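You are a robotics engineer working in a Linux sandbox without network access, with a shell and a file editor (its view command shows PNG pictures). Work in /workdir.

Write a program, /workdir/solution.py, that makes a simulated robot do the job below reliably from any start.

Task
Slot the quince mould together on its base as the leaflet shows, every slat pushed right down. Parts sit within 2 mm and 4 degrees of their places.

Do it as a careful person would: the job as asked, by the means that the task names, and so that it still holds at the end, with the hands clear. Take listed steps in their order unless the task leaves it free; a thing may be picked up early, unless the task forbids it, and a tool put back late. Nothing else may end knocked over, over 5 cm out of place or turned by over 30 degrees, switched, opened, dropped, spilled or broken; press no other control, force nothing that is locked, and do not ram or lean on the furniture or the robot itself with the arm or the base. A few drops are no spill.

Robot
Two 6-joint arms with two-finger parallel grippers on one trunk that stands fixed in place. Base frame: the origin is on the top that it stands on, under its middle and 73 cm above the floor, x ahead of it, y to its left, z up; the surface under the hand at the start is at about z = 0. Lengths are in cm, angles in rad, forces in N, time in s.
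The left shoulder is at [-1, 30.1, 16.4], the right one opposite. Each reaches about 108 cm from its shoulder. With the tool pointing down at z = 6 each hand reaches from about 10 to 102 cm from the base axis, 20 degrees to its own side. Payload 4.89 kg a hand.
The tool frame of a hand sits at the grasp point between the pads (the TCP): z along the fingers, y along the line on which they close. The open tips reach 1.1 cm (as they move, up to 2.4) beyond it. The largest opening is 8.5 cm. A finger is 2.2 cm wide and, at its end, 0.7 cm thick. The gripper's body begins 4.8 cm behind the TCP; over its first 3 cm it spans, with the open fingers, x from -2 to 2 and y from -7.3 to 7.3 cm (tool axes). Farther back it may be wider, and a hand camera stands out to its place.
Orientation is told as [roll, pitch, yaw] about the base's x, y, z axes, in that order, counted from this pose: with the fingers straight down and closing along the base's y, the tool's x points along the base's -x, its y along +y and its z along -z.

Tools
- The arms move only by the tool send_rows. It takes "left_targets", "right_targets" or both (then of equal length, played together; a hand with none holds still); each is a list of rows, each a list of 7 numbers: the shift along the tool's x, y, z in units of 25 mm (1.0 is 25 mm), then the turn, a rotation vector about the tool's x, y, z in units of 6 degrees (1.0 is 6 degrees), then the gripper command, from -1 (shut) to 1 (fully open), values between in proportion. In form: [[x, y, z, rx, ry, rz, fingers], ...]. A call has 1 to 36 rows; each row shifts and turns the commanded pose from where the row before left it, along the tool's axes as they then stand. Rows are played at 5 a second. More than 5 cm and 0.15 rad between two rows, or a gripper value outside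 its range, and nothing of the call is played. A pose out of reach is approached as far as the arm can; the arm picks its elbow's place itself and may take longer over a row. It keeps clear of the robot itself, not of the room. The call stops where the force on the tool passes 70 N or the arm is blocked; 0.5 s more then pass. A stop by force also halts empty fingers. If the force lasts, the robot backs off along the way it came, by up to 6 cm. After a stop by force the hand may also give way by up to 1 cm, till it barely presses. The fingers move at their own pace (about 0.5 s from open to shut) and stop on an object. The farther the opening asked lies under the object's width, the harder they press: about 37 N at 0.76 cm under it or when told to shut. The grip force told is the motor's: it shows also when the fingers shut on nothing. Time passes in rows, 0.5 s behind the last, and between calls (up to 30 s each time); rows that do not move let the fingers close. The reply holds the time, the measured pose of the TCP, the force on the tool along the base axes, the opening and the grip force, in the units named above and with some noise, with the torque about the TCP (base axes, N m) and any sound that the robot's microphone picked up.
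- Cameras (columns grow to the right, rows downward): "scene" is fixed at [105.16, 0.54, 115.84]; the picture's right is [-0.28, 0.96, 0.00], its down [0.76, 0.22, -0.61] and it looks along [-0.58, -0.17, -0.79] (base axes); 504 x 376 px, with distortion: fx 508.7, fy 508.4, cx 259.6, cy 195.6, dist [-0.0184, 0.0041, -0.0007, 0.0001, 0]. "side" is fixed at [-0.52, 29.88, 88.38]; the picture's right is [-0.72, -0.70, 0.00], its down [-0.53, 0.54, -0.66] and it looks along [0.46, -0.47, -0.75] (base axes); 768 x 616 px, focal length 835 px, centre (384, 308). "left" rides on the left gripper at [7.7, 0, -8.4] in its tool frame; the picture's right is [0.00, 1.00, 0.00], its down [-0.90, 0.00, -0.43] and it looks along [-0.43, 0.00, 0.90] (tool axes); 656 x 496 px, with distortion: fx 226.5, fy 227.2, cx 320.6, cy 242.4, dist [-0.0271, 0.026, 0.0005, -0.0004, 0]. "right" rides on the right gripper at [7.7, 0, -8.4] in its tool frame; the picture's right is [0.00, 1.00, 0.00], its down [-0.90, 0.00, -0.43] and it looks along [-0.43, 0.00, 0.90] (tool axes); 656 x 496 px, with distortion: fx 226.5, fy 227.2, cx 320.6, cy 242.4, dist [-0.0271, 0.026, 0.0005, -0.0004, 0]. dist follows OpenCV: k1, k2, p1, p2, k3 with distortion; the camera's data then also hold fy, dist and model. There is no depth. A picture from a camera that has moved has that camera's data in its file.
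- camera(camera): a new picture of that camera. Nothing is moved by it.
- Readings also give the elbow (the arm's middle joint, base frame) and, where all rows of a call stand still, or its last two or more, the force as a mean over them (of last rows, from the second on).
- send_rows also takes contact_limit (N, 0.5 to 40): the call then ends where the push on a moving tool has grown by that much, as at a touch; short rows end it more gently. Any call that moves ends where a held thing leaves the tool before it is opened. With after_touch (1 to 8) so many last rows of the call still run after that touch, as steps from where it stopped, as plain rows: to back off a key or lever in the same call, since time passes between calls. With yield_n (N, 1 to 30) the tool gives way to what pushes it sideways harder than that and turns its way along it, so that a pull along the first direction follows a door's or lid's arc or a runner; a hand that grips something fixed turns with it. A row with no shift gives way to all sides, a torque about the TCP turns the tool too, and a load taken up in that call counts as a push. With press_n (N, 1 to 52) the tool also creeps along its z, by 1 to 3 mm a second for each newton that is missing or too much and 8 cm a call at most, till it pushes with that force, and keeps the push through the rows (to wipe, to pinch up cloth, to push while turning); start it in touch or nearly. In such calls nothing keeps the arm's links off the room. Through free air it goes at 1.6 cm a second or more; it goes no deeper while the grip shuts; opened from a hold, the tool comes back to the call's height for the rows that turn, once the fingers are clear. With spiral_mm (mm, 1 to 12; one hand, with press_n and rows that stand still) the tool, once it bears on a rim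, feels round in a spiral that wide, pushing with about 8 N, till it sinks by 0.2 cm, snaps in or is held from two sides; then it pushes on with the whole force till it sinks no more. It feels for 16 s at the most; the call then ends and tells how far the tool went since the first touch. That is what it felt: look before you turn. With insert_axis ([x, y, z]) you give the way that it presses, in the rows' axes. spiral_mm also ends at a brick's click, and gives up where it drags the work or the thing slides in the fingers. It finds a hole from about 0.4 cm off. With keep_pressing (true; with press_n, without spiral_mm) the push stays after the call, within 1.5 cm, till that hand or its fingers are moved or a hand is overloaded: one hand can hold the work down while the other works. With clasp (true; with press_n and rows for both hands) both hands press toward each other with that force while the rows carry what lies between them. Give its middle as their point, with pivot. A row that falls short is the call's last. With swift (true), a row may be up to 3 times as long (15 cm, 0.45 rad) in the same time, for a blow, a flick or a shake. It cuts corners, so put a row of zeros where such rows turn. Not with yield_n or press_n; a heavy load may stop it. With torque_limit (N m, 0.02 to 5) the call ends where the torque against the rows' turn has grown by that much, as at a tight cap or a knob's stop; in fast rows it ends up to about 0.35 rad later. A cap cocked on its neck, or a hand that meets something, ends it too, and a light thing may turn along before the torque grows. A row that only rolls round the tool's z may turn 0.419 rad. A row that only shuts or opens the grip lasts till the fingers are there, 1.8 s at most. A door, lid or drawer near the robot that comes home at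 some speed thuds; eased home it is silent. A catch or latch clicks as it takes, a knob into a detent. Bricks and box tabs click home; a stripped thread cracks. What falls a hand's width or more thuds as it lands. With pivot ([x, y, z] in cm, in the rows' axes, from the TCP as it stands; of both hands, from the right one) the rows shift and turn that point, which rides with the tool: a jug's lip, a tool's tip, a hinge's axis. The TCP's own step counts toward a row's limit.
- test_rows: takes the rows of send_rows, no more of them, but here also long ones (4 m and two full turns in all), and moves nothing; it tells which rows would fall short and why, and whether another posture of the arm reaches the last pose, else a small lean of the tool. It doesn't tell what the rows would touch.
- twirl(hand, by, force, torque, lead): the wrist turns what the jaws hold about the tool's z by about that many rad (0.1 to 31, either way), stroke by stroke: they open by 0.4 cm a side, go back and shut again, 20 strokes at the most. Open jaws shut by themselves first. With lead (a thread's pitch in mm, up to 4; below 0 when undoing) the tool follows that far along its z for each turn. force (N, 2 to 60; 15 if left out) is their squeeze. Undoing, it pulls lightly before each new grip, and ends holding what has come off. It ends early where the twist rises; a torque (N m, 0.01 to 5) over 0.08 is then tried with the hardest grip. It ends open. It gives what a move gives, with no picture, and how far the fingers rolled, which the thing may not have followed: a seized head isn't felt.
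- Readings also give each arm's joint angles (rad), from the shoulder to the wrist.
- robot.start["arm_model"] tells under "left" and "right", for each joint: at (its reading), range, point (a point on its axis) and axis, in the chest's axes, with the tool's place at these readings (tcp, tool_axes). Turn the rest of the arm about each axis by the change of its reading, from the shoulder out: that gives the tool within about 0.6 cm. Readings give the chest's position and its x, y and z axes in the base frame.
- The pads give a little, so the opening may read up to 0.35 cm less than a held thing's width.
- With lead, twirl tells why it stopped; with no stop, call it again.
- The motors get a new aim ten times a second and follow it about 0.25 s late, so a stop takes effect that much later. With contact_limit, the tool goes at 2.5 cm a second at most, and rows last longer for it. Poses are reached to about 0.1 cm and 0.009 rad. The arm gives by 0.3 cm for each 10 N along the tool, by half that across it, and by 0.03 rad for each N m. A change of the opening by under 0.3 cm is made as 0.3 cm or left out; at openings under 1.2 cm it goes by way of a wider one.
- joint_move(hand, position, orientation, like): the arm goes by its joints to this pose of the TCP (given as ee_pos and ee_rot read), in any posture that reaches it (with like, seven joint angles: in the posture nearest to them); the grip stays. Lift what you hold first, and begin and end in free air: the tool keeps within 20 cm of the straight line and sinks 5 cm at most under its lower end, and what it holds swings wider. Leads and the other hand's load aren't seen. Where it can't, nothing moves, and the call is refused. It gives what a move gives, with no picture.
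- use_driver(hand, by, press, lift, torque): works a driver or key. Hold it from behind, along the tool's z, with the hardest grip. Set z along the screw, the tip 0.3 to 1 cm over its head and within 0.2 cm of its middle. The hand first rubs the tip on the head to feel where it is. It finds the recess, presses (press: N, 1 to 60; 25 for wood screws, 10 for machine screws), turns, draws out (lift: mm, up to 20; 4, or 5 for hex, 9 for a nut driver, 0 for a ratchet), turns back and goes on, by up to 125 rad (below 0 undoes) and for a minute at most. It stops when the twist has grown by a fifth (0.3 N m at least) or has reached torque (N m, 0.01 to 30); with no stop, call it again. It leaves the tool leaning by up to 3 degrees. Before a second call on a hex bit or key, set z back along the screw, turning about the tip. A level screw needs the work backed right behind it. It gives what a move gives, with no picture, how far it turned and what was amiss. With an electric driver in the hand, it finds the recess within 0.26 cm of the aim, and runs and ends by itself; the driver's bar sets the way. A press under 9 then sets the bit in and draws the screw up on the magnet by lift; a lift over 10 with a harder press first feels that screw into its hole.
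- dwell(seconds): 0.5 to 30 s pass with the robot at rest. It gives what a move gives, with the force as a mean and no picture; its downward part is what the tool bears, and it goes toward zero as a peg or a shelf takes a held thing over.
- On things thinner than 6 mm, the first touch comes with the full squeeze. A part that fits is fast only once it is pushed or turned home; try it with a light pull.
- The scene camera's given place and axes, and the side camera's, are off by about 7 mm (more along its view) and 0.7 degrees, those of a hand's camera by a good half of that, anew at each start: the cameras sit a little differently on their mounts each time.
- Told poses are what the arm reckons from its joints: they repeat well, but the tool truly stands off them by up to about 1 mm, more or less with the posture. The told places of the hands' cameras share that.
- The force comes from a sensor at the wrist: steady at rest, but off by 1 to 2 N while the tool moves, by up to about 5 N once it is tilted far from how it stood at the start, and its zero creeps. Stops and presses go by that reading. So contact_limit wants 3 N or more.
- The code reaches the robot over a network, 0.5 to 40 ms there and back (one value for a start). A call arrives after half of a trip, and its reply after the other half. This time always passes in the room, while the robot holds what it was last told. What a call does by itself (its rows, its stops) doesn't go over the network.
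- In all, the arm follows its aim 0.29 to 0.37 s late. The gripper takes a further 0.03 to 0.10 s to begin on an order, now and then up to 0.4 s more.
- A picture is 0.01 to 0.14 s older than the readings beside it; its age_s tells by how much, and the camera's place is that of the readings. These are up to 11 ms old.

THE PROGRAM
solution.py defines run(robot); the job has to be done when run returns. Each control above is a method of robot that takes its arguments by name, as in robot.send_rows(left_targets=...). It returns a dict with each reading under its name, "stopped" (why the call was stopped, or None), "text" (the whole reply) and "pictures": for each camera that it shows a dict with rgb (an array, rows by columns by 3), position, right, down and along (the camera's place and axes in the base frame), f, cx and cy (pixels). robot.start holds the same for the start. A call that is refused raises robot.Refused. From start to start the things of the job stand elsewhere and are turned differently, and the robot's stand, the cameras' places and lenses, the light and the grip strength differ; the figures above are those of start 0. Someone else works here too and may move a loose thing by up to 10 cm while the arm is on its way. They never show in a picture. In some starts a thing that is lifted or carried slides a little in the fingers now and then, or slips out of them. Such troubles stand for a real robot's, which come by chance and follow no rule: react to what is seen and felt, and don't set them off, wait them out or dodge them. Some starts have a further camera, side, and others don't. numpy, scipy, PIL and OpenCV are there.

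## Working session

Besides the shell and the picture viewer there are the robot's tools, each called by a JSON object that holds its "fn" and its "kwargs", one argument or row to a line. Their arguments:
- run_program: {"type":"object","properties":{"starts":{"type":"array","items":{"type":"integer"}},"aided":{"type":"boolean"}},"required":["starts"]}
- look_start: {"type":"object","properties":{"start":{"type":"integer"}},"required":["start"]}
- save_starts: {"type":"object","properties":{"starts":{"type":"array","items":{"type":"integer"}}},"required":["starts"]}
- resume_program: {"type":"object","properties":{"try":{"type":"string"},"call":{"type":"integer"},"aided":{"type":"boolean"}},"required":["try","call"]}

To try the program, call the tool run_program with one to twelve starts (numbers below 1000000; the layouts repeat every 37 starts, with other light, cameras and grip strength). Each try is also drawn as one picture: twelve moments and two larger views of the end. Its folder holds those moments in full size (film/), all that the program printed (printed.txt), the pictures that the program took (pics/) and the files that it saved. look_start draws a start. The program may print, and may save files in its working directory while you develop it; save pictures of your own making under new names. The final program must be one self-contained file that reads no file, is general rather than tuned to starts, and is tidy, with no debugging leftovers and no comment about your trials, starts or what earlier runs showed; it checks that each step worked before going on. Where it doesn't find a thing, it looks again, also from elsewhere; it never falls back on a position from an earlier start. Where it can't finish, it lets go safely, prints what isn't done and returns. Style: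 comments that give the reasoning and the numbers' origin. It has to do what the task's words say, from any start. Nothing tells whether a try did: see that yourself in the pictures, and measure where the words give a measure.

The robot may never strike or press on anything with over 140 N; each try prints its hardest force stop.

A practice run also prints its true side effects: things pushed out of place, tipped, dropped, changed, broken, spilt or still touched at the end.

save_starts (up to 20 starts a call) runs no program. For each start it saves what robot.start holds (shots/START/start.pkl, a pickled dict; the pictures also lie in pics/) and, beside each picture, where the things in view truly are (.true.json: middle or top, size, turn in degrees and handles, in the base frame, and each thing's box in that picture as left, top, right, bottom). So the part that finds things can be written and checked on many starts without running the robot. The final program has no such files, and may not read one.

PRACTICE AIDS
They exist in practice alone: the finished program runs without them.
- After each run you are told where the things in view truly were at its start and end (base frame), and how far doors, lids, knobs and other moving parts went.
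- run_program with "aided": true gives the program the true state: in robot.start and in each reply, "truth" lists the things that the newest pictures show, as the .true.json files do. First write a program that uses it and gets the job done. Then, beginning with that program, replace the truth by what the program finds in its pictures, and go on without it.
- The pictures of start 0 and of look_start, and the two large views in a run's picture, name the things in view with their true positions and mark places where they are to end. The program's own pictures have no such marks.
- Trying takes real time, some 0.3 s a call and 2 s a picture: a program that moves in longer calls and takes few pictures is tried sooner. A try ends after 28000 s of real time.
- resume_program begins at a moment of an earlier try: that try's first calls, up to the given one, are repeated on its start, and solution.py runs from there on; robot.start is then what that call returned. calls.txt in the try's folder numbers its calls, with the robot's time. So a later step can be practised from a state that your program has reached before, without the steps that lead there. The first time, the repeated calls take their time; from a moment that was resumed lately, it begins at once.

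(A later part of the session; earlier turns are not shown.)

```bash
cd /workdir && ls && wc -l src/*.py && cat src/a_geom.py
```

```text
build.py
dbg.py
lib0.py
mont.py
pics
res.py
runs
shots
solution.py
src
start0
tmp
vis0.py
  535 src/a_geom.py
  212 src/b_scene.py
  280 src/c_find.py
  134 src/d_arm.py
  618 src/e_task.py
   77 src/z_debug.py
 1856 total
"""Slot the quince mould together: three rails into the base's grooves, then four slats into their notches.

All seeing is done with the hands' cameras, by laying edge models of the boards and parts on the pictures.
A groove leaves only 0.6 mm either way, so each camera is first calibrated on the base. A part is taken from
its holder, lined up in pictures that show both it and the base, and set in by touch. A part that slides in the
fingers is measured anew. One that falls is searched for, picked up and, if need be, turned upright between the
two hands. At the end the whole mould is looked over.

Lengths are in cm, angles in rad, forces in N. A pose is a 4 x 4 matrix. A hand's frame is the tool's frame
turned half round its y, so that a hand that points straight down has the same axes as the robot's base.
"""
from collections import namedtuple
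from contextlib import suppress
from itertools import permutations, product

import cv2
import numpy as np
from numpy.linalg import inv, norm
from scipy.ndimage import gaussian_filter1d
from scipy.optimize import least_squares
from scipy.spatial.transform import Rotation

# The mould's sizes, as measured in close pictures. The places are those in the leaflet's view from above.
BASE_TOP = 2.6
GROOVE_DEPTH = 0.7
PLAY = 0.06  # between a rail and its groove, all round
MOULD_HEIGHT = 4.5  # from the base's top to the top of rails and slats
THICK, THIN = 1.0, 0.6
NOTCH_DEPTH = 2.3
NOTCH_PLAY = 0.045  # on each side
BEVEL = 0.2  # at a notch's mouth
RAIL_PLACES = ((-5.6, THICK), (0.0, THIN), (5.6, THICK))  # across the base, with the thickness that goes there
SLAT_PLACES = ((-9.3, THICK), (-3.1, THIN), (3.1, THIN), (9.3, THICK))  # along the base
HOLDER_TOP = 1.8
HOLDER_FLOOR = 0.8  # of its slots
HOLDER_PITCH = 4.8  # from slot to slot

# The robot's figures, from its description.
FLIP = np.diag([-1.0, 1.0, -1.0])  # from a hand's axes to the tool's
MOUNT = np.array([[0, 0.9023, 0.4311, -7.7],  # the told pose of a hand's camera in the hand's frame
                  [1, 0, 0, 0],
                  [0, 0.4311, -0.9023, 8.4],
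                  [0, 0, 0, 1]])
MAX_OPENING = 8.5
TIP = 2.4  # how far the shut fingertips reach beyond the TCP
SCATTER = np.repeat([0.08, 0.006], 3)  # the part of a miss of the arm's aim that may be mere chance

# Heights of the TCP.
CARRY_Z = 14.5  # a carried rail hangs 4.5 below it, and so clears the mould's top at 7.1 by 3
SEARCH_Z = 17.0  # clears parts that lie on others, and a pixel is still only 1 mm
SURVEY_Z = 30.0  # the fingers clear the leaflet, which is 27 high, and a board is seen with all round it
MEETING = (28.0, 0.0, 25.0)  # for a part that changes hands: between the arms, well short of the leaflet

# How far the top of a part may be off its seat: along, across and up.
SEATED = (0.25, 0.22, 0.35)  # the task's 2 mm, and what the pictures may add to that in each direction
LEANING = (0.25, 1.25, 0.35)  # the play lets a rail lean by 0.18 rad in its groove, or 0.95 at its top
PROUD = (0.25, 0.25, 1.5)  # a slat that has entered the notches but is not down

# Where a rail is aimed across its groove after 0, 1, 2 ... misses. The steps are less than the play.
DITHER = (0, 0, 0.05, -0.05, 0.1, -0.1)

# Pictures.
WOOD = 0.2  # a redness between that of paper and that of wood, see View.redness
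SHARP, WIDE = 0.8, 1.5  # how many pixels an edge may be off, for a fitted pose and for a rough one
PLAIN = 0.3  # what the grain of plain wood scores in an edge map, where a sharp edge scores 1
CELL = 0.33  # the grid of a picture that is redrawn as a plan: two pixels from SURVEY_Z


class Trouble(Exception):
    """A step has failed in a way that the program cannot mend."""


class Setback(Exception):
    """A step has failed, and is worth another try."""


# ------------------------------------------------------------------ poses
def pose(shift=(0, 0, 0), turn=(0, 0, 0)):
    """The pose with this origin and this rotation vector."""
    T = np.eye(4)
    T[:3, :3] = Rotation.from_rotvec(turn).as_matrix()
    T[:3, 3] = shift
    return T


def twist(T):
    """The origin and the rotation vector of a pose."""
    return np.r_[T[:3, 3], Rotation.from_matrix(T[:3, :3]).as_rotvec()]


def at(x=0.0, y=0.0, z=0.0, yaw=0.0):
    return pose((x, y, z), (0, 0, yaw))


def rolled(angle):
    return pose(turn=(angle, 0, 0))


def pitched(angle):
    return pose(turn=(0, angle, 0))


def apply(T, points):
    return np.asarray(points, float) @ T[:3, :3].T + T[:3, 3]


def apply_all(poses, points, shift=True):
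    """The points under each of the poses. Without shift they are directions."""
    return np.einsum("nij,mj->nmi", poses[:, :3, :3], points) + shift * poses[:, None, :3, 3]


def yaw_of(T):
    return np.arctan2(T[1, 0], T[0, 0])


def wrap(angle, period=2 * np.pi):
    return (angle + period / 2) % period - period / 2


def levelled(T, z):
    """T without its tilt, at height z."""
    return at(T[0, 3], T[1, 3], z, yaw_of(T))


def facing(T, yaw=0.0):
    """T or T turned half round, whichever points nearer to the given yaw. Boards and parts are alike both ways."""
    return T if abs(wrap(yaw_of(T) - yaw)) <= np.pi / 2 else T @ at(yaw=np.pi)


def aslant(T, angle):
    """T turned by that angle about its z, to the side that is easier on the wrist."""
    return T @ at(yaw=-np.copysign(angle, yaw_of(T)))


# ------------------------------------------------------------------ boxes: (pose, half size)
def box(x, y, z):
    """The box that spans these three ranges."""
    low, high = np.transpose([x, y, z])
    return pose((low + high) / 2), np.abs(high - low) / 2


def carried(T, boxes):
    return [(T @ Q, half) for Q, half in boxes]


def tip_reach(opening):
    """The fingers swing on links 5.72 long, so their tips reach 2.4 beyond the TCP when shut and 1.1 when open."""
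    return np.sqrt(5.72 ** 2 - (opening / 2 - 0.55) ** 2) - 3.28


def gripper(opening):
    """Fingers, knuckles and body in the hand's frame, as described and as the hand's own camera shows them."""
    y, z = opening / 2, -tip_reach(opening)
    links = (1.15, 0.9, 0, 1), (1.15, 1.45, 1, 4.2), (1.9, 3.2, 4.2, 6.2), (1.4, 4.8 - 0.2 * opening, 5.2, 7)
    fingers = [box((-wide, wide), (s * y, s * (y + thick)), (z + low, z + high))
               for wide, thick, low, high in links for s in (-1, 1)]
    span = 6.1 + 0.15 * opening
    return fingers + [box((-2, 2), (-span, span), (4.6, 8.2)), box((-3.4, 3.4), (-3.8, 3.8), (6.1, 12.7))]


def whole_hand(opening):
    """The gripper with its camera and the wrist."""
    return gripper(opening) + [box((-10, 0), (-3, 3), (6.8, 12)), box((-6, 6), (-6, 6), (14, 30))]


def cramped(hand):
    """How far the hand is inside the space before a shoulder that neither arm can fold into, as test_rows maps it."""
    x, y, _ = apply(hand, (0, 0, 16))
    return max(23.5 - np.hypot(x - 6, abs(y) - 39), 0)


def clearance(poses, boxes, obstacles):
    """For each pose, the least gap between the boxes that it carries and the obstacles; not above 0 if they meet."""
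    gaps = np.full(len(poses), np.inf)
    for (T, own), (Q, other) in product(boxes, obstacles):
        relative = inv(Q) @ poses @ T
        R = relative[:, :3, :3]
        # Two boxes that don't meet are parted along an axis of one of them, or across one axis of each.
        mine = R.transpose(0, 2, 1)
        crossed = np.cross(mine[:, :, None], np.eye(3)).reshape(-1, 9, 3) + (1e-9, 0, 0)
        axes = np.hstack([mine, np.broadcast_to(np.eye(3), R.shape), crossed / norm(crossed, axis=2, keepdims=True)])
        apart = np.abs(axes @ relative[:, :3, 3:])[..., 0] - np.abs(axes @ R) @ own - np.abs(axes) @ other
        gaps = np.minimum(gaps, apart.max(1))
    return gaps


def free_path(eye, rays, boxes, margin):
    """How far each unit ray from eye gets before it meets one of the boxes, grown by margin."""
    distance = np.full(len(rays), 1e3)
    for T, half in boxes:
        start, ray = apply(inv(T), eye), rays @ T[:3, :3] + 1e-12
        a, b = (-half - margin - start) / ray, (half + margin - start) / ray
        enter, leave = np.minimum(a, b).max(1), np.maximum(a, b).min(1)
        distance = np.where((enter < leave) & (leave > 0), np.minimum(distance, enter), distance)
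    return distance


# ------------------------------------------------------------------ edge models
# A model has a row for each point on an edge: the point, the edge's direction, its outward side, and its kind.
# The kinds: any change of colour; darker on the outward side; a thin dark line; wood against the cloth.
ANY, DARKER, LINE, RIM = range(4)


def edge(a, b, out, kind, step=0.3, trim=0.2):
    """The edge from a to b, without its ends, where other edges blur into it."""
    a, b = np.array(a, float), np.array(b, float)
    length = norm(b - a)
    along = (b - a) / length
    s = np.linspace(trim, length - trim, max(3, int(length / step)))
    return np.hstack([a + s[:, None] * along, np.tile(np.r_[along, out, kind], (len(s), 1))])


def rectangle(y, hx, hy, kind, inward=False):
    """A level rectangle with half sides hx and hy, round the point (0, y)."""
    k = -1 if inward else 1
    sides = []
    for s in (-1, 1):
        sides.append(edge((-hx, y + s * hy, 0), (hx, y + s * hy, 0), (0, s * k, 0), kind))
        sides.append(edge((s * hx, y - hy, 0), (s * hx, y + hy, 0), (s * k, 0, 0), kind, step=0.2))
    return np.vstack(sides)


def flowers():
    """The petals' outer arcs of the six flowers on the base, as measured. They fix its place along the grooves."""
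    def ray(angles):
        return np.stack([np.cos(angles), np.sin(angles), 0 * angles], -1).reshape(-1, 3)

    petal, arc = np.meshgrid(np.arange(6) * np.pi / 3, np.linspace(-1.5, 1.5, 7))
    out = ray(petal + arc)
    ring = np.hstack([0.98 * ray(petal) + 0.445 * out, np.cross((0, 0, 1), out), out, np.full((len(out), 1), LINE)])
    return np.vstack([ring + np.r_[x, y, np.zeros(8)] for x in (-6.125, 0, 6.125) for y in (-2.71, 2.71)])


def moved(edges, T):
    R = T[:3, :3]
    return np.hstack([apply(T, edges[:, :3]), edges[:, 3:6] @ R.T, edges[:, 6:9] @ R.T, edges[:, 9:]])


class Part:
    """A rail or a slat. Its frame is in the middle of its top edge, x along it and z up."""

    def __init__(self, name, is_rail, thickness, holder, slot, place):
        self.name, self.is_rail, self.thickness, self.holder = name, is_rail, thickness, holder
        self.length, self.height = (23.0, 5.2) if is_rail else (15.0, 4.5)
        self.slot = at(y=slot * HOLDER_PITCH, z=HOLDER_FLOOR - HOLDER_TOP + self.height)  # in the holder's frame
        self.place = place  # in the base's frame
        # The usual grasp: deep, and on a slat 2.4 off its middle so that the fingers go between the rails.
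        self.hold = at(0, 0, 0.7) if is_rail else at(-2.4, 0, 0.5)

        self.where = "holder"  # then "hand", "base", or "loose" if it is anywhere else
        self.grasp = None  # its pose in the hand's frame
        self.width = thickness  # what the fingers span in that grasp
        self.ready = True  # whether it can be set in from that grasp
        self.sure = False  # whether it is known to sit in the fingers as grasp says
        self.score = 0.0  # how well that grasp fitted the picture when it was last known
        self.misses = 0  # failed tries to set it in from that grasp
        self.lean = np.eye(4)  # how it stands off upright in its slot or groove
        self.seen = None  # its pose when it was last seen loose
        self.near = None  # where to begin the search for it
        self.slid = []  # each try to slide it: where it lay, whether from on top, and which way

        # The corners go clockwise round the face. A rail has its notches on top, a slat has them below.
        cuts = [-self.length / 2]
        for x, width in SLAT_PLACES if is_rail else RAIL_PLACES:
            cuts += [x - width / 2 - NOTCH_PLAY, x + width / 2 + NOTCH_PLAY]
        cuts.append(self.length / 2)
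        corners = np.array([(x, 0, z) for a, b in zip(cuts[::2], cuts[1::2]) for x, z in (
            (a, -NOTCH_DEPTH), (a, -BEVEL), (a + BEVEL, 0), (b - BEVEL, 0), (b, -BEVEL), (b, -NOTCH_DEPTH))])
        corners[[0, -1], 2] = -self.height
        self.corners = corners if is_rail else corners * (-1, 1, -1) - (0, 0, self.height)
        self.sides = list(zip(self.corners, np.roll(self.corners, -1, axis=0)))

    def lose(self, near):
        """Note that it is somewhere on the table, likely near this pose."""
        self.where, self.lean, self.seen, self.near = "loose", np.eye(4), None, near[:2, 3].copy()

    def within(self, T, seat, tolerance):
        """Whether at T it is upright and its top is that near to the seat, out to its last notches."""
        ends = np.array([[-1, 0, 0], [1, 0, 0]]) * (SLAT_PLACES if self.is_rail else RAIL_PLACES)[-1][0]
        off = apply(inv(facing(seat, yaw_of(T))) @ T, ends) - ends
        return T[2, 2] > 0.9 and (np.abs(off) < tolerance).all()

    def box(self, T):
        return T @ at(z=-self.height / 2), np.array([self.length, self.thickness, self.height]) / 2

    def outline(self):
        """The edges round both faces, and for each the normals of the two sides from which it can be seen."""
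        edges, normals = [], []
        for a, b in self.sides:
            if norm(b - a) > 0.5:
                out = np.cross(b - a, (0, 1, 0)) / norm(b - a)
                # An edge within a notch shows only from its own face's side.
                outer = abs(a[2] - b[2]) > 3 or abs(a[2] + b[2] + self.height) > self.height - 0.01
                for face in np.array([(0, -1, 0), (0, 1, 0)]):
                    half = face * self.thickness / 2
                    edges.append(edge(a + half, b + half, out, ANY, step=0.45))
                    normals += [(face, out if outer else face)] * len(edges[-1])
        return np.vstack(edges), np.array(normals)

    def top_edges(self, eye):
        """The top's long edges, and those edges across the thickness that show from the point eye."""
        half = np.array([0, self.thickness / 2, 0])
        edges = [edge(a + s * half, b + s * half, s * half, ANY, trim=0.1)
                 for a, b in self.sides if a[2] == b[2] == 0 for s in (-1, 1)]
        face = self.corners[:, ::2].astype(np.float32)
        sight = (eye - self.corners)[:, ::2]
        sight /= norm(sight, axis=1, keepdims=True)
        taken = []
        for k in np.argsort(np.abs(self.corners[:, 2] + BEVEL)):
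            corner = self.corners[k]
            clear = all(cv2.pointPolygonTest(face, tuple(corner[::2] + d * sight[k]), False) < 0
                        for d in (0.05, 0.3, 0.6, 1.2, 2.0))
            # Edges less than 3 px or 0.014 rad apart blur into one, and the bevel's lower one is the stronger.
            if clear and corner[2] > -3 and all(norm(sight[k] - other) > 0.014 for other in taken):
                taken.append(sight[k])
                edges.append(edge(corner - half, corner + half, (1, 0, 0), ANY, step=0.12, trim=0.13))
        return np.vstack(edges)


class Board:
    """The base or a holder: a flat block with grooves. Its frame is in the middle of its top, x along them."""

    def __init__(self, name, half, top):
        self.name, self.half, self.top = name, half, top
        self.pose = None

    def box(self):
        """It goes on below the table's top, since nothing can slip under it."""
        return self.pose @ at(z=-self.top), np.array([*self.half, self.top])


# ------------------------------------------------------------------ pictures
def direction(d):
    """Which of 8 directions, 22.5 degrees apart, a line along d in a picture has."""
    return np.round(np.arctan2(d[..., 1], d[..., 0]) * 8 / np.pi).astype(int) % 8


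class View:
    """A picture from a hand's camera. eye_error is how that camera sits off its told pose, once that is known."""

    def __init__(self, picture, eye_error, opening):
        self.rgb = picture["rgb"].astype(np.float32)
        self.told = np.eye(4)
        axes = np.stack([picture["right"], picture["down"], picture["along"]], 1)
        self.told[:3, :3] = Rotation.from_matrix(axes).as_matrix()
        self.told[:3, 3] = picture["position"]
        self.calibrated = eye_error is not None
        self.camera = self.told @ eye_error if self.calibrated else self.told
        self.eye = self.camera[:3, 3]
        self.hand = self.told @ inv(MOUNT)
        self.focal = np.array([picture["f"], picture.get("fy", picture["f"])])
        self.centre = np.array([picture["cx"], picture["cy"]])
        self.dist = np.array(picture.get("dist", np.zeros(5)), float)
        self.boxes = carried(self.hand, gripper(opening))  # what is in the camera's way
        self.maps = {}

    def project(self, points):
        """The pixels of these points, by OpenCV's lens model. Far outside the picture that model is held still."""
        q = (points - self.eye) @ self.camera[:3, :3]
        depth = np.maximum(q[..., 2], 1e-3)
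        x, y = q[..., 0] / depth, q[..., 1] / depth
        r = x * x + y * y
        k1, k2, p1, p2, k3 = self.dist
        gain = np.polyval([k3, k2, k1, 1], np.minimum(r, 4))
        bent = np.stack([x * gain + 2 * p1 * x * y + p2 * (r + 2 * x * x),
                         y * gain + p1 * (r + 2 * y * y) + 2 * p2 * x * y], -1)
        return np.clip(bent * self.focal + self.centre, -1e4, 1e4)

    def rays(self, uv):
        """The unit directions, in the base frame, in which these pixels look."""
        if len(uv) == 0:
            return np.zeros((0, 3))
        flat = cv2.undistortPoints((uv - self.centre)[:, None] / self.focal, np.eye(3), self.dist)[:, 0]
        rays = np.c_[flat, np.ones(len(flat))] @ self.camera[:3, :3].T
        return rays / norm(rays, axis=1, keepdims=True)

    def frames(self, points):
        """Which points fall within the picture."""
        uv = self.project(points)
        return ((uv > 2) & (uv < np.array(self.rgb.shape[1::-1]) - 3)).all(1)

    def sees(self, points, boxes=(), margin=0.1):
        """Which of them are not hidden by the hand or the boxes either. A point may lie on a box's near side."""
        distance = norm(points - self.eye, axis=1)
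        free = free_path(self.eye, (points - self.eye) / distance[:, None], self.boxes + list(boxes), margin)
        return self.frames(points) & (distance < free + 0.4 + 2 * margin)

    def sample(self, uv, image):
        uv = uv.astype(np.float32)
        return cv2.remap(image, uv[..., 0], uv[..., 1], cv2.INTER_LINEAR, borderMode=cv2.BORDER_REPLICATE)

    def find_edges(self, edges, reach):
        """Search across each edge point, reach pixels either way: the pixels, the way across, and which are found.

        Contrast counts as a share of the brightness, so light and shade are alike. The grain of the
        picture stays under 0.025 a pixel. Of two edges that are equally strong, the nearer one wins.
        """
        uv = self.project(edges[:, :3])
        along = self.project(edges[:, :3] + 0.01 * edges[:, 3:6]) - uv
        along /= norm(along, axis=1, keepdims=True) + 1e-12
        across = np.stack([-along[:, 1], along[:, 0]], 1)
        outward = self.project(edges[:, :3] + 0.01 * edges[:, 6:9]) - uv
        across *= np.sign(np.sum(across * outward, 1, keepdims=True))
        step, pad = 0.25, 8
        s = step * np.arange(-round(reach / step) - pad, round(reach / step) + pad + 1)
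        line = uv[:, None] + s[:, None] * across[:, None]
        colour = sum(self.sample(line + k * along[:, None], self.rgb) for k in (-0.8, 0, 0.8)) / 3
        slope = gaussian_filter1d(colour, 0.6 / step, axis=1, order=1) / step
        bend = gaussian_filter1d(colour.mean(2), 0.6 / step, axis=1, order=2) / step ** 2
        change = norm(slope, axis=2) / np.sqrt(3)
        greener = np.maximum(2 * (slope[..., 1] - slope[..., 0]), 0.5 * change)
        strength = np.choose(edges[:, 9:].astype(int), [change, -slope.mean(2), bend, greener])
        strength = strength / (colour.mean(2) + 25)
        a, b, c = strength[:, pad - 1:-pad - 1], strength[:, pad:-pad], strength[:, pad + 1:-pad + 1]
        peaks = np.where((b >= a) & (b > c), b, 0) * (1 - 0.5 * (s[pad:-pad] / reach) ** 2)
        pick = np.arange(len(uv)), peaks.argmax(1)
        a, b, c = a[pick], b[pick], c[pick]
        found = (peaks[pick] > 0) & (b > 0.025)
        offset = s[pick[1] + pad] + step * np.where(found, (a - c) / (2 * (a - 2 * b + c) - 1e-9), 0)
        return uv + offset[:, None] * across, across, found

    def edge_maps(self, blur):
        """For each of 8 directions, how close every pixel is to an edge that runs that way (0 to 1)."""
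        if blur not in self.maps:
            smooth = cv2.GaussianBlur(self.rgb, (0, 0), 0.8)
            gy, gx = np.gradient(smooth, axis=(0, 1))
            tensor = ((gx + 1j * gy) ** 2).mean(2)
            strength = (np.sqrt(np.abs(tensor)) / (smooth.mean(2) + 25)).astype(np.float32)
            normal = np.angle(tensor) / 2
            v, u = np.indices(strength.shape, np.float32)
            # Only an edge's crest is kept, and all clear edges count alike.
            crest = np.clip((strength - 0.01) / 0.025, 0, 1)
            for s in (-1, 1):
                beside = cv2.remap(strength, u + s * np.cos(normal), v + s * np.sin(normal), cv2.INTER_LINEAR)
                crest *= strength >= beside
            lines = [crest * (np.abs(wrap(normal - np.pi / 2 - k * np.pi / 8, np.pi)) < 0.33) for k in range(8)]
            # The blur leaves a thin line 1 / (2.5 * blur) of its height.
            maps = [cv2.GaussianBlur(m, (0, 0), blur) * blur * 2.5 for m in lines]
            self.maps[blur] = np.minimum(1, maps).astype(np.float16)
        return self.maps[blur]

    def cells(self, points, along):
        """Where edges at these points (arrays of any shape) fall in the edge maps, and whether inside them."""
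        uv = self.project(points)
        k = direction(self.project(points + 0.05 * along) - uv)
        pixel = np.round(uv).astype(int)
        nearest = np.clip(pixel, 0, np.array(self.rgb.shape[1::-1]) - 1)
        return k, nearest, (nearest == pixel).all(-1)

    def support(self, edges, blur):
        """How well the picture bears out these edges, which lie within it."""
        k, pixel, _ = self.cells(edges[:, :3], edges[:, 3:6])
        return self.edge_maps(blur)[k, pixel[:, 1], pixel[:, 0]].astype(float)

    def redness(self):
        """Log of red over green: paper has about 0.13, and wood over 0.28.

        It is counted from the green cloth, the least red thing in view, so that a colour cast drops out.
        """
        smooth = cv2.GaussianBlur(self.rgb, (0, 0), 1) + 8
        ratio = np.log(smooth[..., 0] / smooth[..., 1])
        return ratio - np.percentile(ratio, 8)

    def plan(self, z):
        """The picture redrawn on the plane at height z: grid points, their redness, and which are in sight."""
        reach = 1.3 * (self.eye[2] - z)
        xs, ys = (np.arange(c - reach, c + reach, CELL) for c in self.eye[:2])
        grid = np.stack(np.meshgrid(xs, ys, [z]), -1)[:, :, 0]
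        seen = self.sees(grid.reshape(-1, 3), margin=0.3).reshape(grid.shape[:2])
        return grid, self.sample(self.project(grid), self.redness()), seen

    def wood_blocks(self, half, z, count=5):
        """The likeliest poses of a wooden rectangle of that size on the cloth.

        It scores up to 1 each for wood all over it, wood along its rim, and cloth round it. Mere wood scores 1.
        """
        grid, redness, seen = self.plan(z)
        wood = np.where(seen, np.clip((redness - WOOD) / 0.08, -1, 1), 0).astype(np.float32)
        n = int((np.hypot(*half) + 3) / CELL)
        u, v = np.meshgrid(*[np.arange(-n, n + 1) * CELL] * 2)
        best, best_yaw = np.full(wood.shape, -9.0), np.zeros(wood.shape)
        for yaw in np.radians(np.arange(-90, 90, 2.5)):
            c, s = np.cos(yaw), np.sin(yaw)
            out = np.maximum(np.abs(c * u + s * v) - half[0], np.abs(c * v - s * u) - half[1])
            inner, band, ring = out < 0, (out < 0) & (out > -1.5), (out >= 0) & (out < 1.5)
            kernel = inner / inner.sum() + band / band.sum() - ring / ring.sum()
            score = cv2.filter2D(wood, -1, kernel.astype(np.float32), borderType=cv2.BORDER_CONSTANT)
            best_yaw[score > best] = yaw
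            best = np.maximum(best, score)
        poses = []
        while len(poses) < count and best.max() >= 1.2:
            k = np.unravel_index(best.argmax(), best.shape)
            poses.append(at(*grid[k][:2], z, best_yaw[k]))
            best[norm(grid - grid[k], axis=2) < 2.5] = -9
        return poses


Fit = namedtuple("Fit", "pose share count")


def fit(views, model, start, spread, reaches=(6, 3, 1.5, 1.5)):
    """The pose near start that lays a thing's edges on those in the pictures.

    model(view, pose) gives the edges in sight; spread is how far each of the six coordinates may be
    expected to be off; reaches are the search widths of the rounds, in pixels. Also told: how many edge
    points were found within 0.8 px, and their share. The share is the lower of that of the lengthwise and
    of the other edges, since a model that is shifted along the grooves still fits all lengthwise ones.
    """
    spread = np.maximum(np.asarray(spread, float), 1e-5)
    x = np.zeros(6)

    def placed(x):
        return start @ pose(x[:3], x[3:])

    def miss(x):
        return np.concatenate([np.sum((view.project(apply(placed(x), edges[:, :3])) - target) * across, 1)
                               for view, edges, target, across, _ in matches])

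    for reach in reaches:
        sighted = [(view, model(view, placed(x))) for view in views]
        matches = [(view, edges, *view.find_edges(moved(edges, placed(x)), reach))
                   for view, edges in sighted if len(edges) >= 15]
        if not matches:
            return Fit(start, 0.0, 0)
        found = np.concatenate([match[4] for match in matches])
        for _ in range(4):  # Gauss-Newton steps, in which points that miss by much count little
            r = miss(x)
            J = np.stack([(miss(x + 1e-4 * e) - r) / 1e-4 for e in np.eye(6)], 1)
            w = found / (1 + (r / (0.25 * reach)) ** 2)
            x = x - np.linalg.solve(J.T @ (J * w[:, None]) + np.diag(spread ** -2.0),
                                    J.T @ (w * r) + x / spread ** 2)
    good = found & (np.abs(miss(x)) < 0.8)
    lengthwise = np.concatenate([np.abs(match[1][:, 3]) > 0.7 for match in matches])
    share = min((good[kind].sum() + 2 * good.mean()) / (kind.sum() + 2) for kind in (lengthwise, ~lengthwise))
    return Fit(placed(x), share, int(good.sum()))
```

```bash
cd /workdir && cat src/c_find.py
```

```text
# ------------------------------------------------------------------ finding a part that has fallen
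class Search:
    """Finds a part in any pose, from several views.

    Straight edges that the known things don't explain are placed in space from pairs of views. The part
    is laid along each such line, rolled round it and slid along it, and the best poses are refined.
    """

    def __init__(self, scene, views, part):
        self.views, self.part, self.boards = views, part, scene.boards
        self.boxes = scene.boxes(without=part)
        self.edges, self.normals = part.outline()
        self.worth = [self.weigh(view, scene.edges(view, without=part)) for view in views]
        self.depth = [self.sight(view) for view in views]

    @staticmethod
    def weigh(view, known_edges):
        """What an edge of the part is worth at each pixel, for two blurs and 8 directions.

        That is 0.7 on a sharp edge, -0.3 on smooth wood, -1 away from wood and 0 on a known thing's edge.
        """
        k, pixel, _ = view.cells(known_edges[:, :3], known_edges[:, 3:6])
        known = np.zeros((8, *view.rgb.shape[:2]), np.uint8)
        for dk in (-1, 0, 1):
            known[(k + dk) % 8, pixel[:, 1], pixel[:, 0]] = 1
        new = np.array([cv2.dilate(m, np.ones((3, 3))) == 0 for m in known])
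        wood = cv2.dilate(view.redness(), np.ones((7, 7))) > WOOD
        return {blur: np.where(wood, new * (view.edge_maps(blur) - PLAIN), -1) for blur in (SHARP, WIDE)}

    def sight(self, view):
        """How far each pixel sees before it meets the hand or a known thing. Every second pixel will do."""
        v, u = np.indices(view.rgb.shape[:2])
        pixels = np.stack([u, v], -1)[::2, ::2]
        rays = view.rays(pixels.reshape(-1, 2) + 0.5)
        depth = np.minimum(free_path(view.eye, rays, self.boxes, 0), free_path(view.eye, rays, view.boxes, 0.3))
        return depth.reshape(pixels.shape[:2])[v // 2, u // 2] + 0.4

    def evidence(self, points, along, blur):
        """The worth of edges at these points in each view. One seen end on, or hidden, tells nothing."""
        found = []
        for view, worth, depth in zip(self.views, self.worth, self.depth):
            k, pixel, inside = view.cells(points, along)
            u, v = pixel[..., 0], pixel[..., 1]
            distance = norm(points - view.eye, axis=-1)
            broadside = 1 - (np.sum((points - view.eye) * along, -1) / distance) ** 2
            found.append(worth[blur][k, v, u] * broadside * (inside & (distance < depth[v, u])))
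        return np.array(found)

    @staticmethod
    def segments(view, worth):
        """The rays to both ends of each new straight edge of 2 cm (18 px) or more in a view."""
        grey = (70 * np.log1p(view.rgb[..., 1] / 8)).astype(np.uint8)  # so that edges in the shade count too
        ends = cv2.createLineSegmentDetector(cv2.LSD_REFINE_STD, 0.8, 0.6, 1.0).detect(grey)[0].reshape(-1, 2, 2)
        ends = np.clip(ends, 0, np.array(grey.shape[::-1]) - 1)
        d = ends[:, 1] - ends[:, 0]
        u, v = np.linspace(ends[:, 0], ends[:, 1], 12).round().astype(int).transpose(2, 0, 1)
        ends = ends[(norm(d, axis=1) > 18) & (worth[SHARP][direction(d), v, u].mean(0) > 0)]
        return view.rays(ends.reshape(-1, 2)).reshape(-1, 2, 3)

    def lines(self, count):
        """The end points of the likeliest new straight edges in space, from the table up to 13 cm above it."""
        rays = [self.segments(view, worth) for view, worth in zip(self.views, self.worth)]
        lines = []
        for (a, own), (b, others) in permutations(zip(self.views, rays), 2):
            planes = np.cross(others[:, 0], others[:, 1])
            depth = (planes @ (b.eye - a.eye))[:, None, None] / (np.einsum("mk,nek->mne", planes, own) + 1e-9)
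            ends = (a.eye + depth[..., None] * own).reshape(-1, 2, 3)
            length = norm(ends[:, 1] - ends[:, 0], axis=1)
            low = ((ends[..., 2] > -0.2) & (ends[..., 2] < 12.8)).all(1)
            lines.append(ends[low & (length > 2.5) & (length < self.part.length + 1)])
        lines = np.vstack(lines)
        span = lines[:, 1] - lines[:, 0]
        length = norm(span, axis=1)
        score = self.evidence(np.linspace(lines[:, 0], lines[:, 1], 12), span / length[:, None], SHARP).mean((0, 1))
        score *= np.sqrt(length)
        best = []
        while len(best) < count and score.max(initial=0) > 0:
            k = score.argmax()
            best.append(lines[k])
            same = norm(np.cross(lines - lines[k, 0], span[k] / length[k]), axis=2) < 0.25
            score[same.all(1)] = 0
        return best

    def scores(self, poses, blur, chosen=slice(None)):
        """The mean evidence for the part's edges. Those across it count double, since grain runs lengthwise."""
        edges, normals = self.edges[chosen], self.normals[chosen]
        points = apply_all(poses, edges[:, :3])
        found = self.evidence(points, apply_all(poses, edges[:, 3:6], False), blur)
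        for view, seen in zip(self.views, found):
            eyes = apply_all(inv(poses), view.eye[None])[:, 0]
            seen *= (np.einsum("nk,msk->nms", eyes, normals) > np.einsum("mk,msk->ms", edges[:, :3], normals)).any(2)
        weight = np.where(np.abs(edges[:, 3]) > 0.5, 1, 2)
        # No part lies below the table's or a board's top, but for an upright one in a slot that is 1.0 deep.
        over = [(np.abs(apply(inv(b.pose), points)[..., :2]) < np.subtract(b.half, 0.3)).all(2) for b in self.boards]
        ground = np.max([board.top * inside for board, inside in zip(self.boards, over)], 0)
        sunk = (ground - points[..., 2]).max(1) - np.where(np.abs(poses[:, 2, 2]) > 0.9, 1.2, 0.4)
        return found.mean(0) @ weight / weight.sum() - 0.1 * np.maximum(sunk, 0)

    def on_line(self, line):
        """Likely poses in which an outer edge of the part lies on the line. Steps are about 3 px."""
        part, length, x = self.part, norm(line[1] - line[0]), self.edges[:, 0]
        frame = pose(line.mean(0), Rotation.align_vectors([line[1] - line[0]], [(1, 0, 0)])[0].as_rotvec())
        rolls = frame @ np.array([rolled(a) for a in np.arange(0, 2 * np.pi, 0.07)])
        faces = [at(y=s * part.thickness / 2) for s in (-1, 1)]

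        def lay(corners, nearby, shifts, count):
            # The roll is judged by the edges near the line, the shifts by all.
            poses = np.vstack([rolls @ corner @ face for corner in corners for face in faces])
            rough = self.scores(poses, SHARP, np.flatnonzero(nearby)[::3 if length > 8 else 1])
            for _ in range(count):
                k = rough.argmax()
                rough[max(k - 1, 0):k + 2] = -np.inf
                shifted = poses[k] @ np.array(shifts)
                yield shifted[self.scores(shifted, WIDE, slice(0, None, 3)).argmax()]

        room = (part.length - length + 3) / 2
        yield from lay([at(), at(z=part.height)], (np.abs(self.edges[:, 3]) > 0.5) & (np.abs(x) < length / 2),
                       [at(s) for s in np.arange(-room, room, 0.3)], round(2 * length))
        if -1.5 < length - part.height < 0.5:  # It may be an end. So short a line can point 0.08 rad off.
            end = at(part.length / 2, 0, part.height / 2)
            swings = product((-0.3, 0, 0.3), np.linspace(-0.08, 0.08, 7), np.linspace(-0.05, 0.05, 5))
            yield from lay([pitched(s * np.pi / 2) @ end for s in (-1, 1)], x < 4 - part.length / 2,
                           [inv(end) @ pose((0, 0, z), (0, a, b)) @ end for z, a, b in swings], 3)

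    def model(self, view, T):
        eye = apply(inv(T), view.eye)
        edges = self.edges[(np.einsum("mk,msk->ms", eye - self.edges[:, :3], self.normals) > 0).any(1)]
        return edges[view.sees(apply(T, edges[:, :3]), self.boxes, margin=0)]

    def best(self, guesses):
        """The part's likeliest pose and its score. The guesses and the 20 best unlike poses are refined."""
        poses = np.array([*guesses, *(T for line in self.lines(100) for T in self.on_line(line))])
        rough = self.scores(poses, WIDE)
        marks = apply_all(poses, np.array([(0, 0, 0), (0, 0, -self.part.height)]))
        starts = list(guesses)
        for _ in range(20):
            k = rough.argmax()
            starts.append(poses[k])
            rough[(norm(marks - marks[k], axis=2) < 0.3).all(1)] = -np.inf
        spread = [0.5, 0.5, 0.5, 0.2, 0.1, 0.1]
        poses = np.array([fit(self.views, self.model, T, spread, (4, 2.5, 1.5)).pose for T in starts])
        scores = self.scores(poses, SHARP)
        self.all = poses, scores  # DBG
        return poses[scores.argmax()], scores.max()


# ------------------------------------------------------------------ ways to take up a loose part
# A grasp is the part's pose in the hand's frame. Roll counts quarter turns round the part, from its top edge.
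# Ready means that the part can be set in from that grasp.
Hold = namedtuple("Hold", "grasp width roll ready cost")


def holds(part):
    """All grasps to choose from: by the faces from either long edge, and by the long edges from either face.

    The pads sit between the notches. The cost grows for a shallow or slanting grip, and by about
    1 for each time that the part must change hands before it can be set in.
    """
    usual = -part.hold[0, 3]
    places = (0, -6.2, 6.2, -7.3, 7.3) if part.is_rail else (usual, -usual, 3.6, -3.6)
    found = []
    for x, roll, pitch in product(places, (0, 1, -1, 2), (0, 0.3, -0.3, 0.7, -0.7)):
        if roll % 2:  # The tips go past the part if there is room, or stop just short of what it lies on.
            width, across = part.height, part.thickness
            depths = across + np.array([1.3, 0.6, 0.1, -0.05, -0.2])
        else:
            width, across = part.thickness, part.height
            depths = part.hold[2, 3] + TIP - np.array([0, 0.7, 1.4])
        ready = roll == 0 and abs(x) == usual and abs(pitch) < 0.5
        if x * pitch < 0 and abs(pitch) > 0.5:
            continue  # Leaning that far over the part, it would leave no room for the other hand.
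        if ready:
            cost = 0.4 * (x != usual)
        else:
            cost = 1 if roll % 2 and x != 0 else 2.5
            cost += 0.4 * (not part.is_rail and x > 0) + 0.03 * abs(x) + (x * pitch < 0) * 3 / max(abs(x), 1)
        for depth in depths:
            hand = at(x, 0, -part.height / 2) @ rolled(roll * np.pi / 2) @ at(z=across / 2 - depth)
            hand = hand @ pitched(pitch) @ at(z=tip_reach(width))
            found.append(Hold(inv(hand), width, roll, ready, cost + 1.5 * abs(pitch) + 0.4 * (depths[0] - depth)))
    return found


def free_holds(part, T, obstacles):
    """The grasps of the part at T that come from within 50 degrees of above and touch nothing else.

    Each comes with the part's pose as it counts it (its two ends are alike) and the opening to come in with:
    0.9 to spare on each side if there is room for that, else 0.35, which is still more than the aim's error.
    """
    found = []
    for Q, roll in product((T, T @ at(yaw=np.pi)), (0, 1, -1, 2)):
        options = [hold for hold in holds(part) if hold.roll == roll and (Q @ inv(hold.grasp))[2, 2] > 0.64]
        if not options:
            continue
        hands, width = np.array([Q @ inv(hold.grasp) for hold in options]), options[0].width
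        free = clearance(hands, whole_hand(width), obstacles) > 0
        for margin in (0.9, 0.35):
            opening = width + 2 * margin
            gaps = [clearance(hands @ at(z=back), whole_hand(opening), obstacles + [part.box(T)]) for back in (0, 4)]
            fits = free & (np.min(gaps, 0) > 0)
            found += [(hold._replace(cost=hold.cost + 3 * (1 - hand[2, 2]) + cramped(hand) - margin), Q, opening)
                      for hold, hand, ok in zip(options, hands, fits) if ok]
            free &= ~fits
    return found


# The shut fingertips slide a part from behind it or, where there is no room for that, by pressing on it.
Slide = namedtuple("Slide", "cost hand on_top shift")


def slide_starts(body, heading, obstacles):
    """Where the shut hand may begin to slide the box body along heading.

    Behind it, the tips begin 0.7 away and 0.2 over the table or a board, which leaves 0.4 of the thinnest part
    to bear on. They push best in the middle. On top of it they hold with only half their push, and may slip.
    """
    middle, half = body
    up = np.argmax(np.abs(middle[2, :3]))
    top = middle[:3, 3] + middle[:3, up] * half[up] * np.sign(middle[2, up])
    backs = np.array([at(x) for x in np.arange(-16, 0, 0.1)])
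    found = []
    for yaw in wrap(heading + np.array([0, np.pi / 2]), np.pi):
        found.append(Slide(2.5 + 0.2 * abs(yaw), at(*top, yaw) @ at(z=0.3 + TIP), True, None))
        for ground, side in product((0, HOLDER_TOP, BASE_TOP), (0, 0.8, -0.8, 1.6, -1.6)):
            hands = at(*middle[:2, 3], ground + 0.2 + TIP, heading) @ backs @ at(0, side, 0, yaw - heading)
            meets = clearance(at(z=0.2) @ hands, gripper(0)[:4], [body]) < 0
            hand = hands[meets.argmax() - 7]
            if meets.any() and clearance(hand[None], whole_hand(0), obstacles + [body])[0] > 0.1:
                found.append(Slide(0.1 * ground + 0.4 * abs(side) + 0.2 * abs(yaw), hand, False, None))
    return found


def slides(part, T, obstacles):
    """All ways to slide the part at T into the open, lengthwise or sideways."""
    body = part.box(T)
    flat = at(*body[0][:2, 3], part.thickness / 2, yaw_of(T)) @ rolled(np.pi / 2) @ at(z=part.height / 2)
    found = []
    for heading in yaw_of(T) + np.arange(4) * np.pi / 2:
        ahead, starts = at(yaw=heading)[:3, 0], slide_starts(body, heading, obstacles)
        for distance in (3, 5.5, 8, 11, 14):
            way = np.array([pose(s * ahead) for s in np.linspace(0, distance + 0.7, 12)])
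            starts = [start for start in starts if clearance(way @ start.hand, whole_hand(0), obstacles).min() > 0]
            # The part touches things already, so what counts is that it goes no deeper into any of them.
            gaps = [np.minimum(clearance(way, [body], [thing]), 0) for thing in obstacles]
            if not starts or any(gap.min() < gap[0] - 0.5 for gap in gaps):
                if distance == 3:  # As a last resort, a nudge may unhook a notch that has caught on a corner.
                    found += [start._replace(cost=start.cost + 11, shift=distance * ahead) for start in starts]
                break
            # A part that leans on a board comes down flat only once its middle is past that board.
            after = free_holds(part, pose(distance * ahead) @ T, obstacles)
            after = after or free_holds(part, pose(max(distance - part.length / 2 + 2, 0) * ahead) @ flat, obstacles)
            cost = min(hold.cost for hold, _, _ in after) + 0.15 * distance if after else 8 - 0.1 * distance
            cost += 0.3 * cramped(pose(distance * ahead) @ levelled(T, 0))
            found += [start._replace(cost=start.cost + cost, shift=way[-1, :3, 3]) for start in starts]
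    return found


def meetings(part, giver_sign):
    """Ways to pass the held part on: cost, its pose, and the taker's hold with the part's pose as that counts it.

    The hands meet in a V, each leaning to its own arm's side, one on the part's faces and one on its edges.
    """
    found = []
    for hold, ends, swing in product(holds(part), (np.eye(4), at(yaw=np.pi)), (0, 0.3, -0.3)):
        giver, taker = inv(part.grasp), ends @ inv(hold.grasp)
        if hold.width == part.width or abs(taker[0, 2]) > 0.5:
            continue
        up, left = giver[:3, 2] + taker[:3, 2], giver_sign * (giver[:3, 2] - taker[:3, 2])
        T = np.eye(4)
        T[:3, :3] = [axis / norm(axis) for axis in (np.cross(left, up), left, up)]
        T = at(*MEETING, swing) @ T @ at(z=part.height / 2)
        turned = sum(abs(yaw_of(T @ hand)) for hand in (giver, taker))
        found.append((hold.cost + 0.2 * turned, T, hold, T @ ends))
    # The taker comes in opened by 3 and the giver leaves opened by 2.
    hand = carried(inv(part.grasp), whole_hand(part.width + 2))
    takers = np.array([inv(T) @ Q @ inv(hold.grasp) for _, T, hold, Q in found])
    free = clearance(takers, whole_hand(found[0][2].width + 3), hand) > 0.5
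    return [way for way, ok in zip(found, free) if ok]
```

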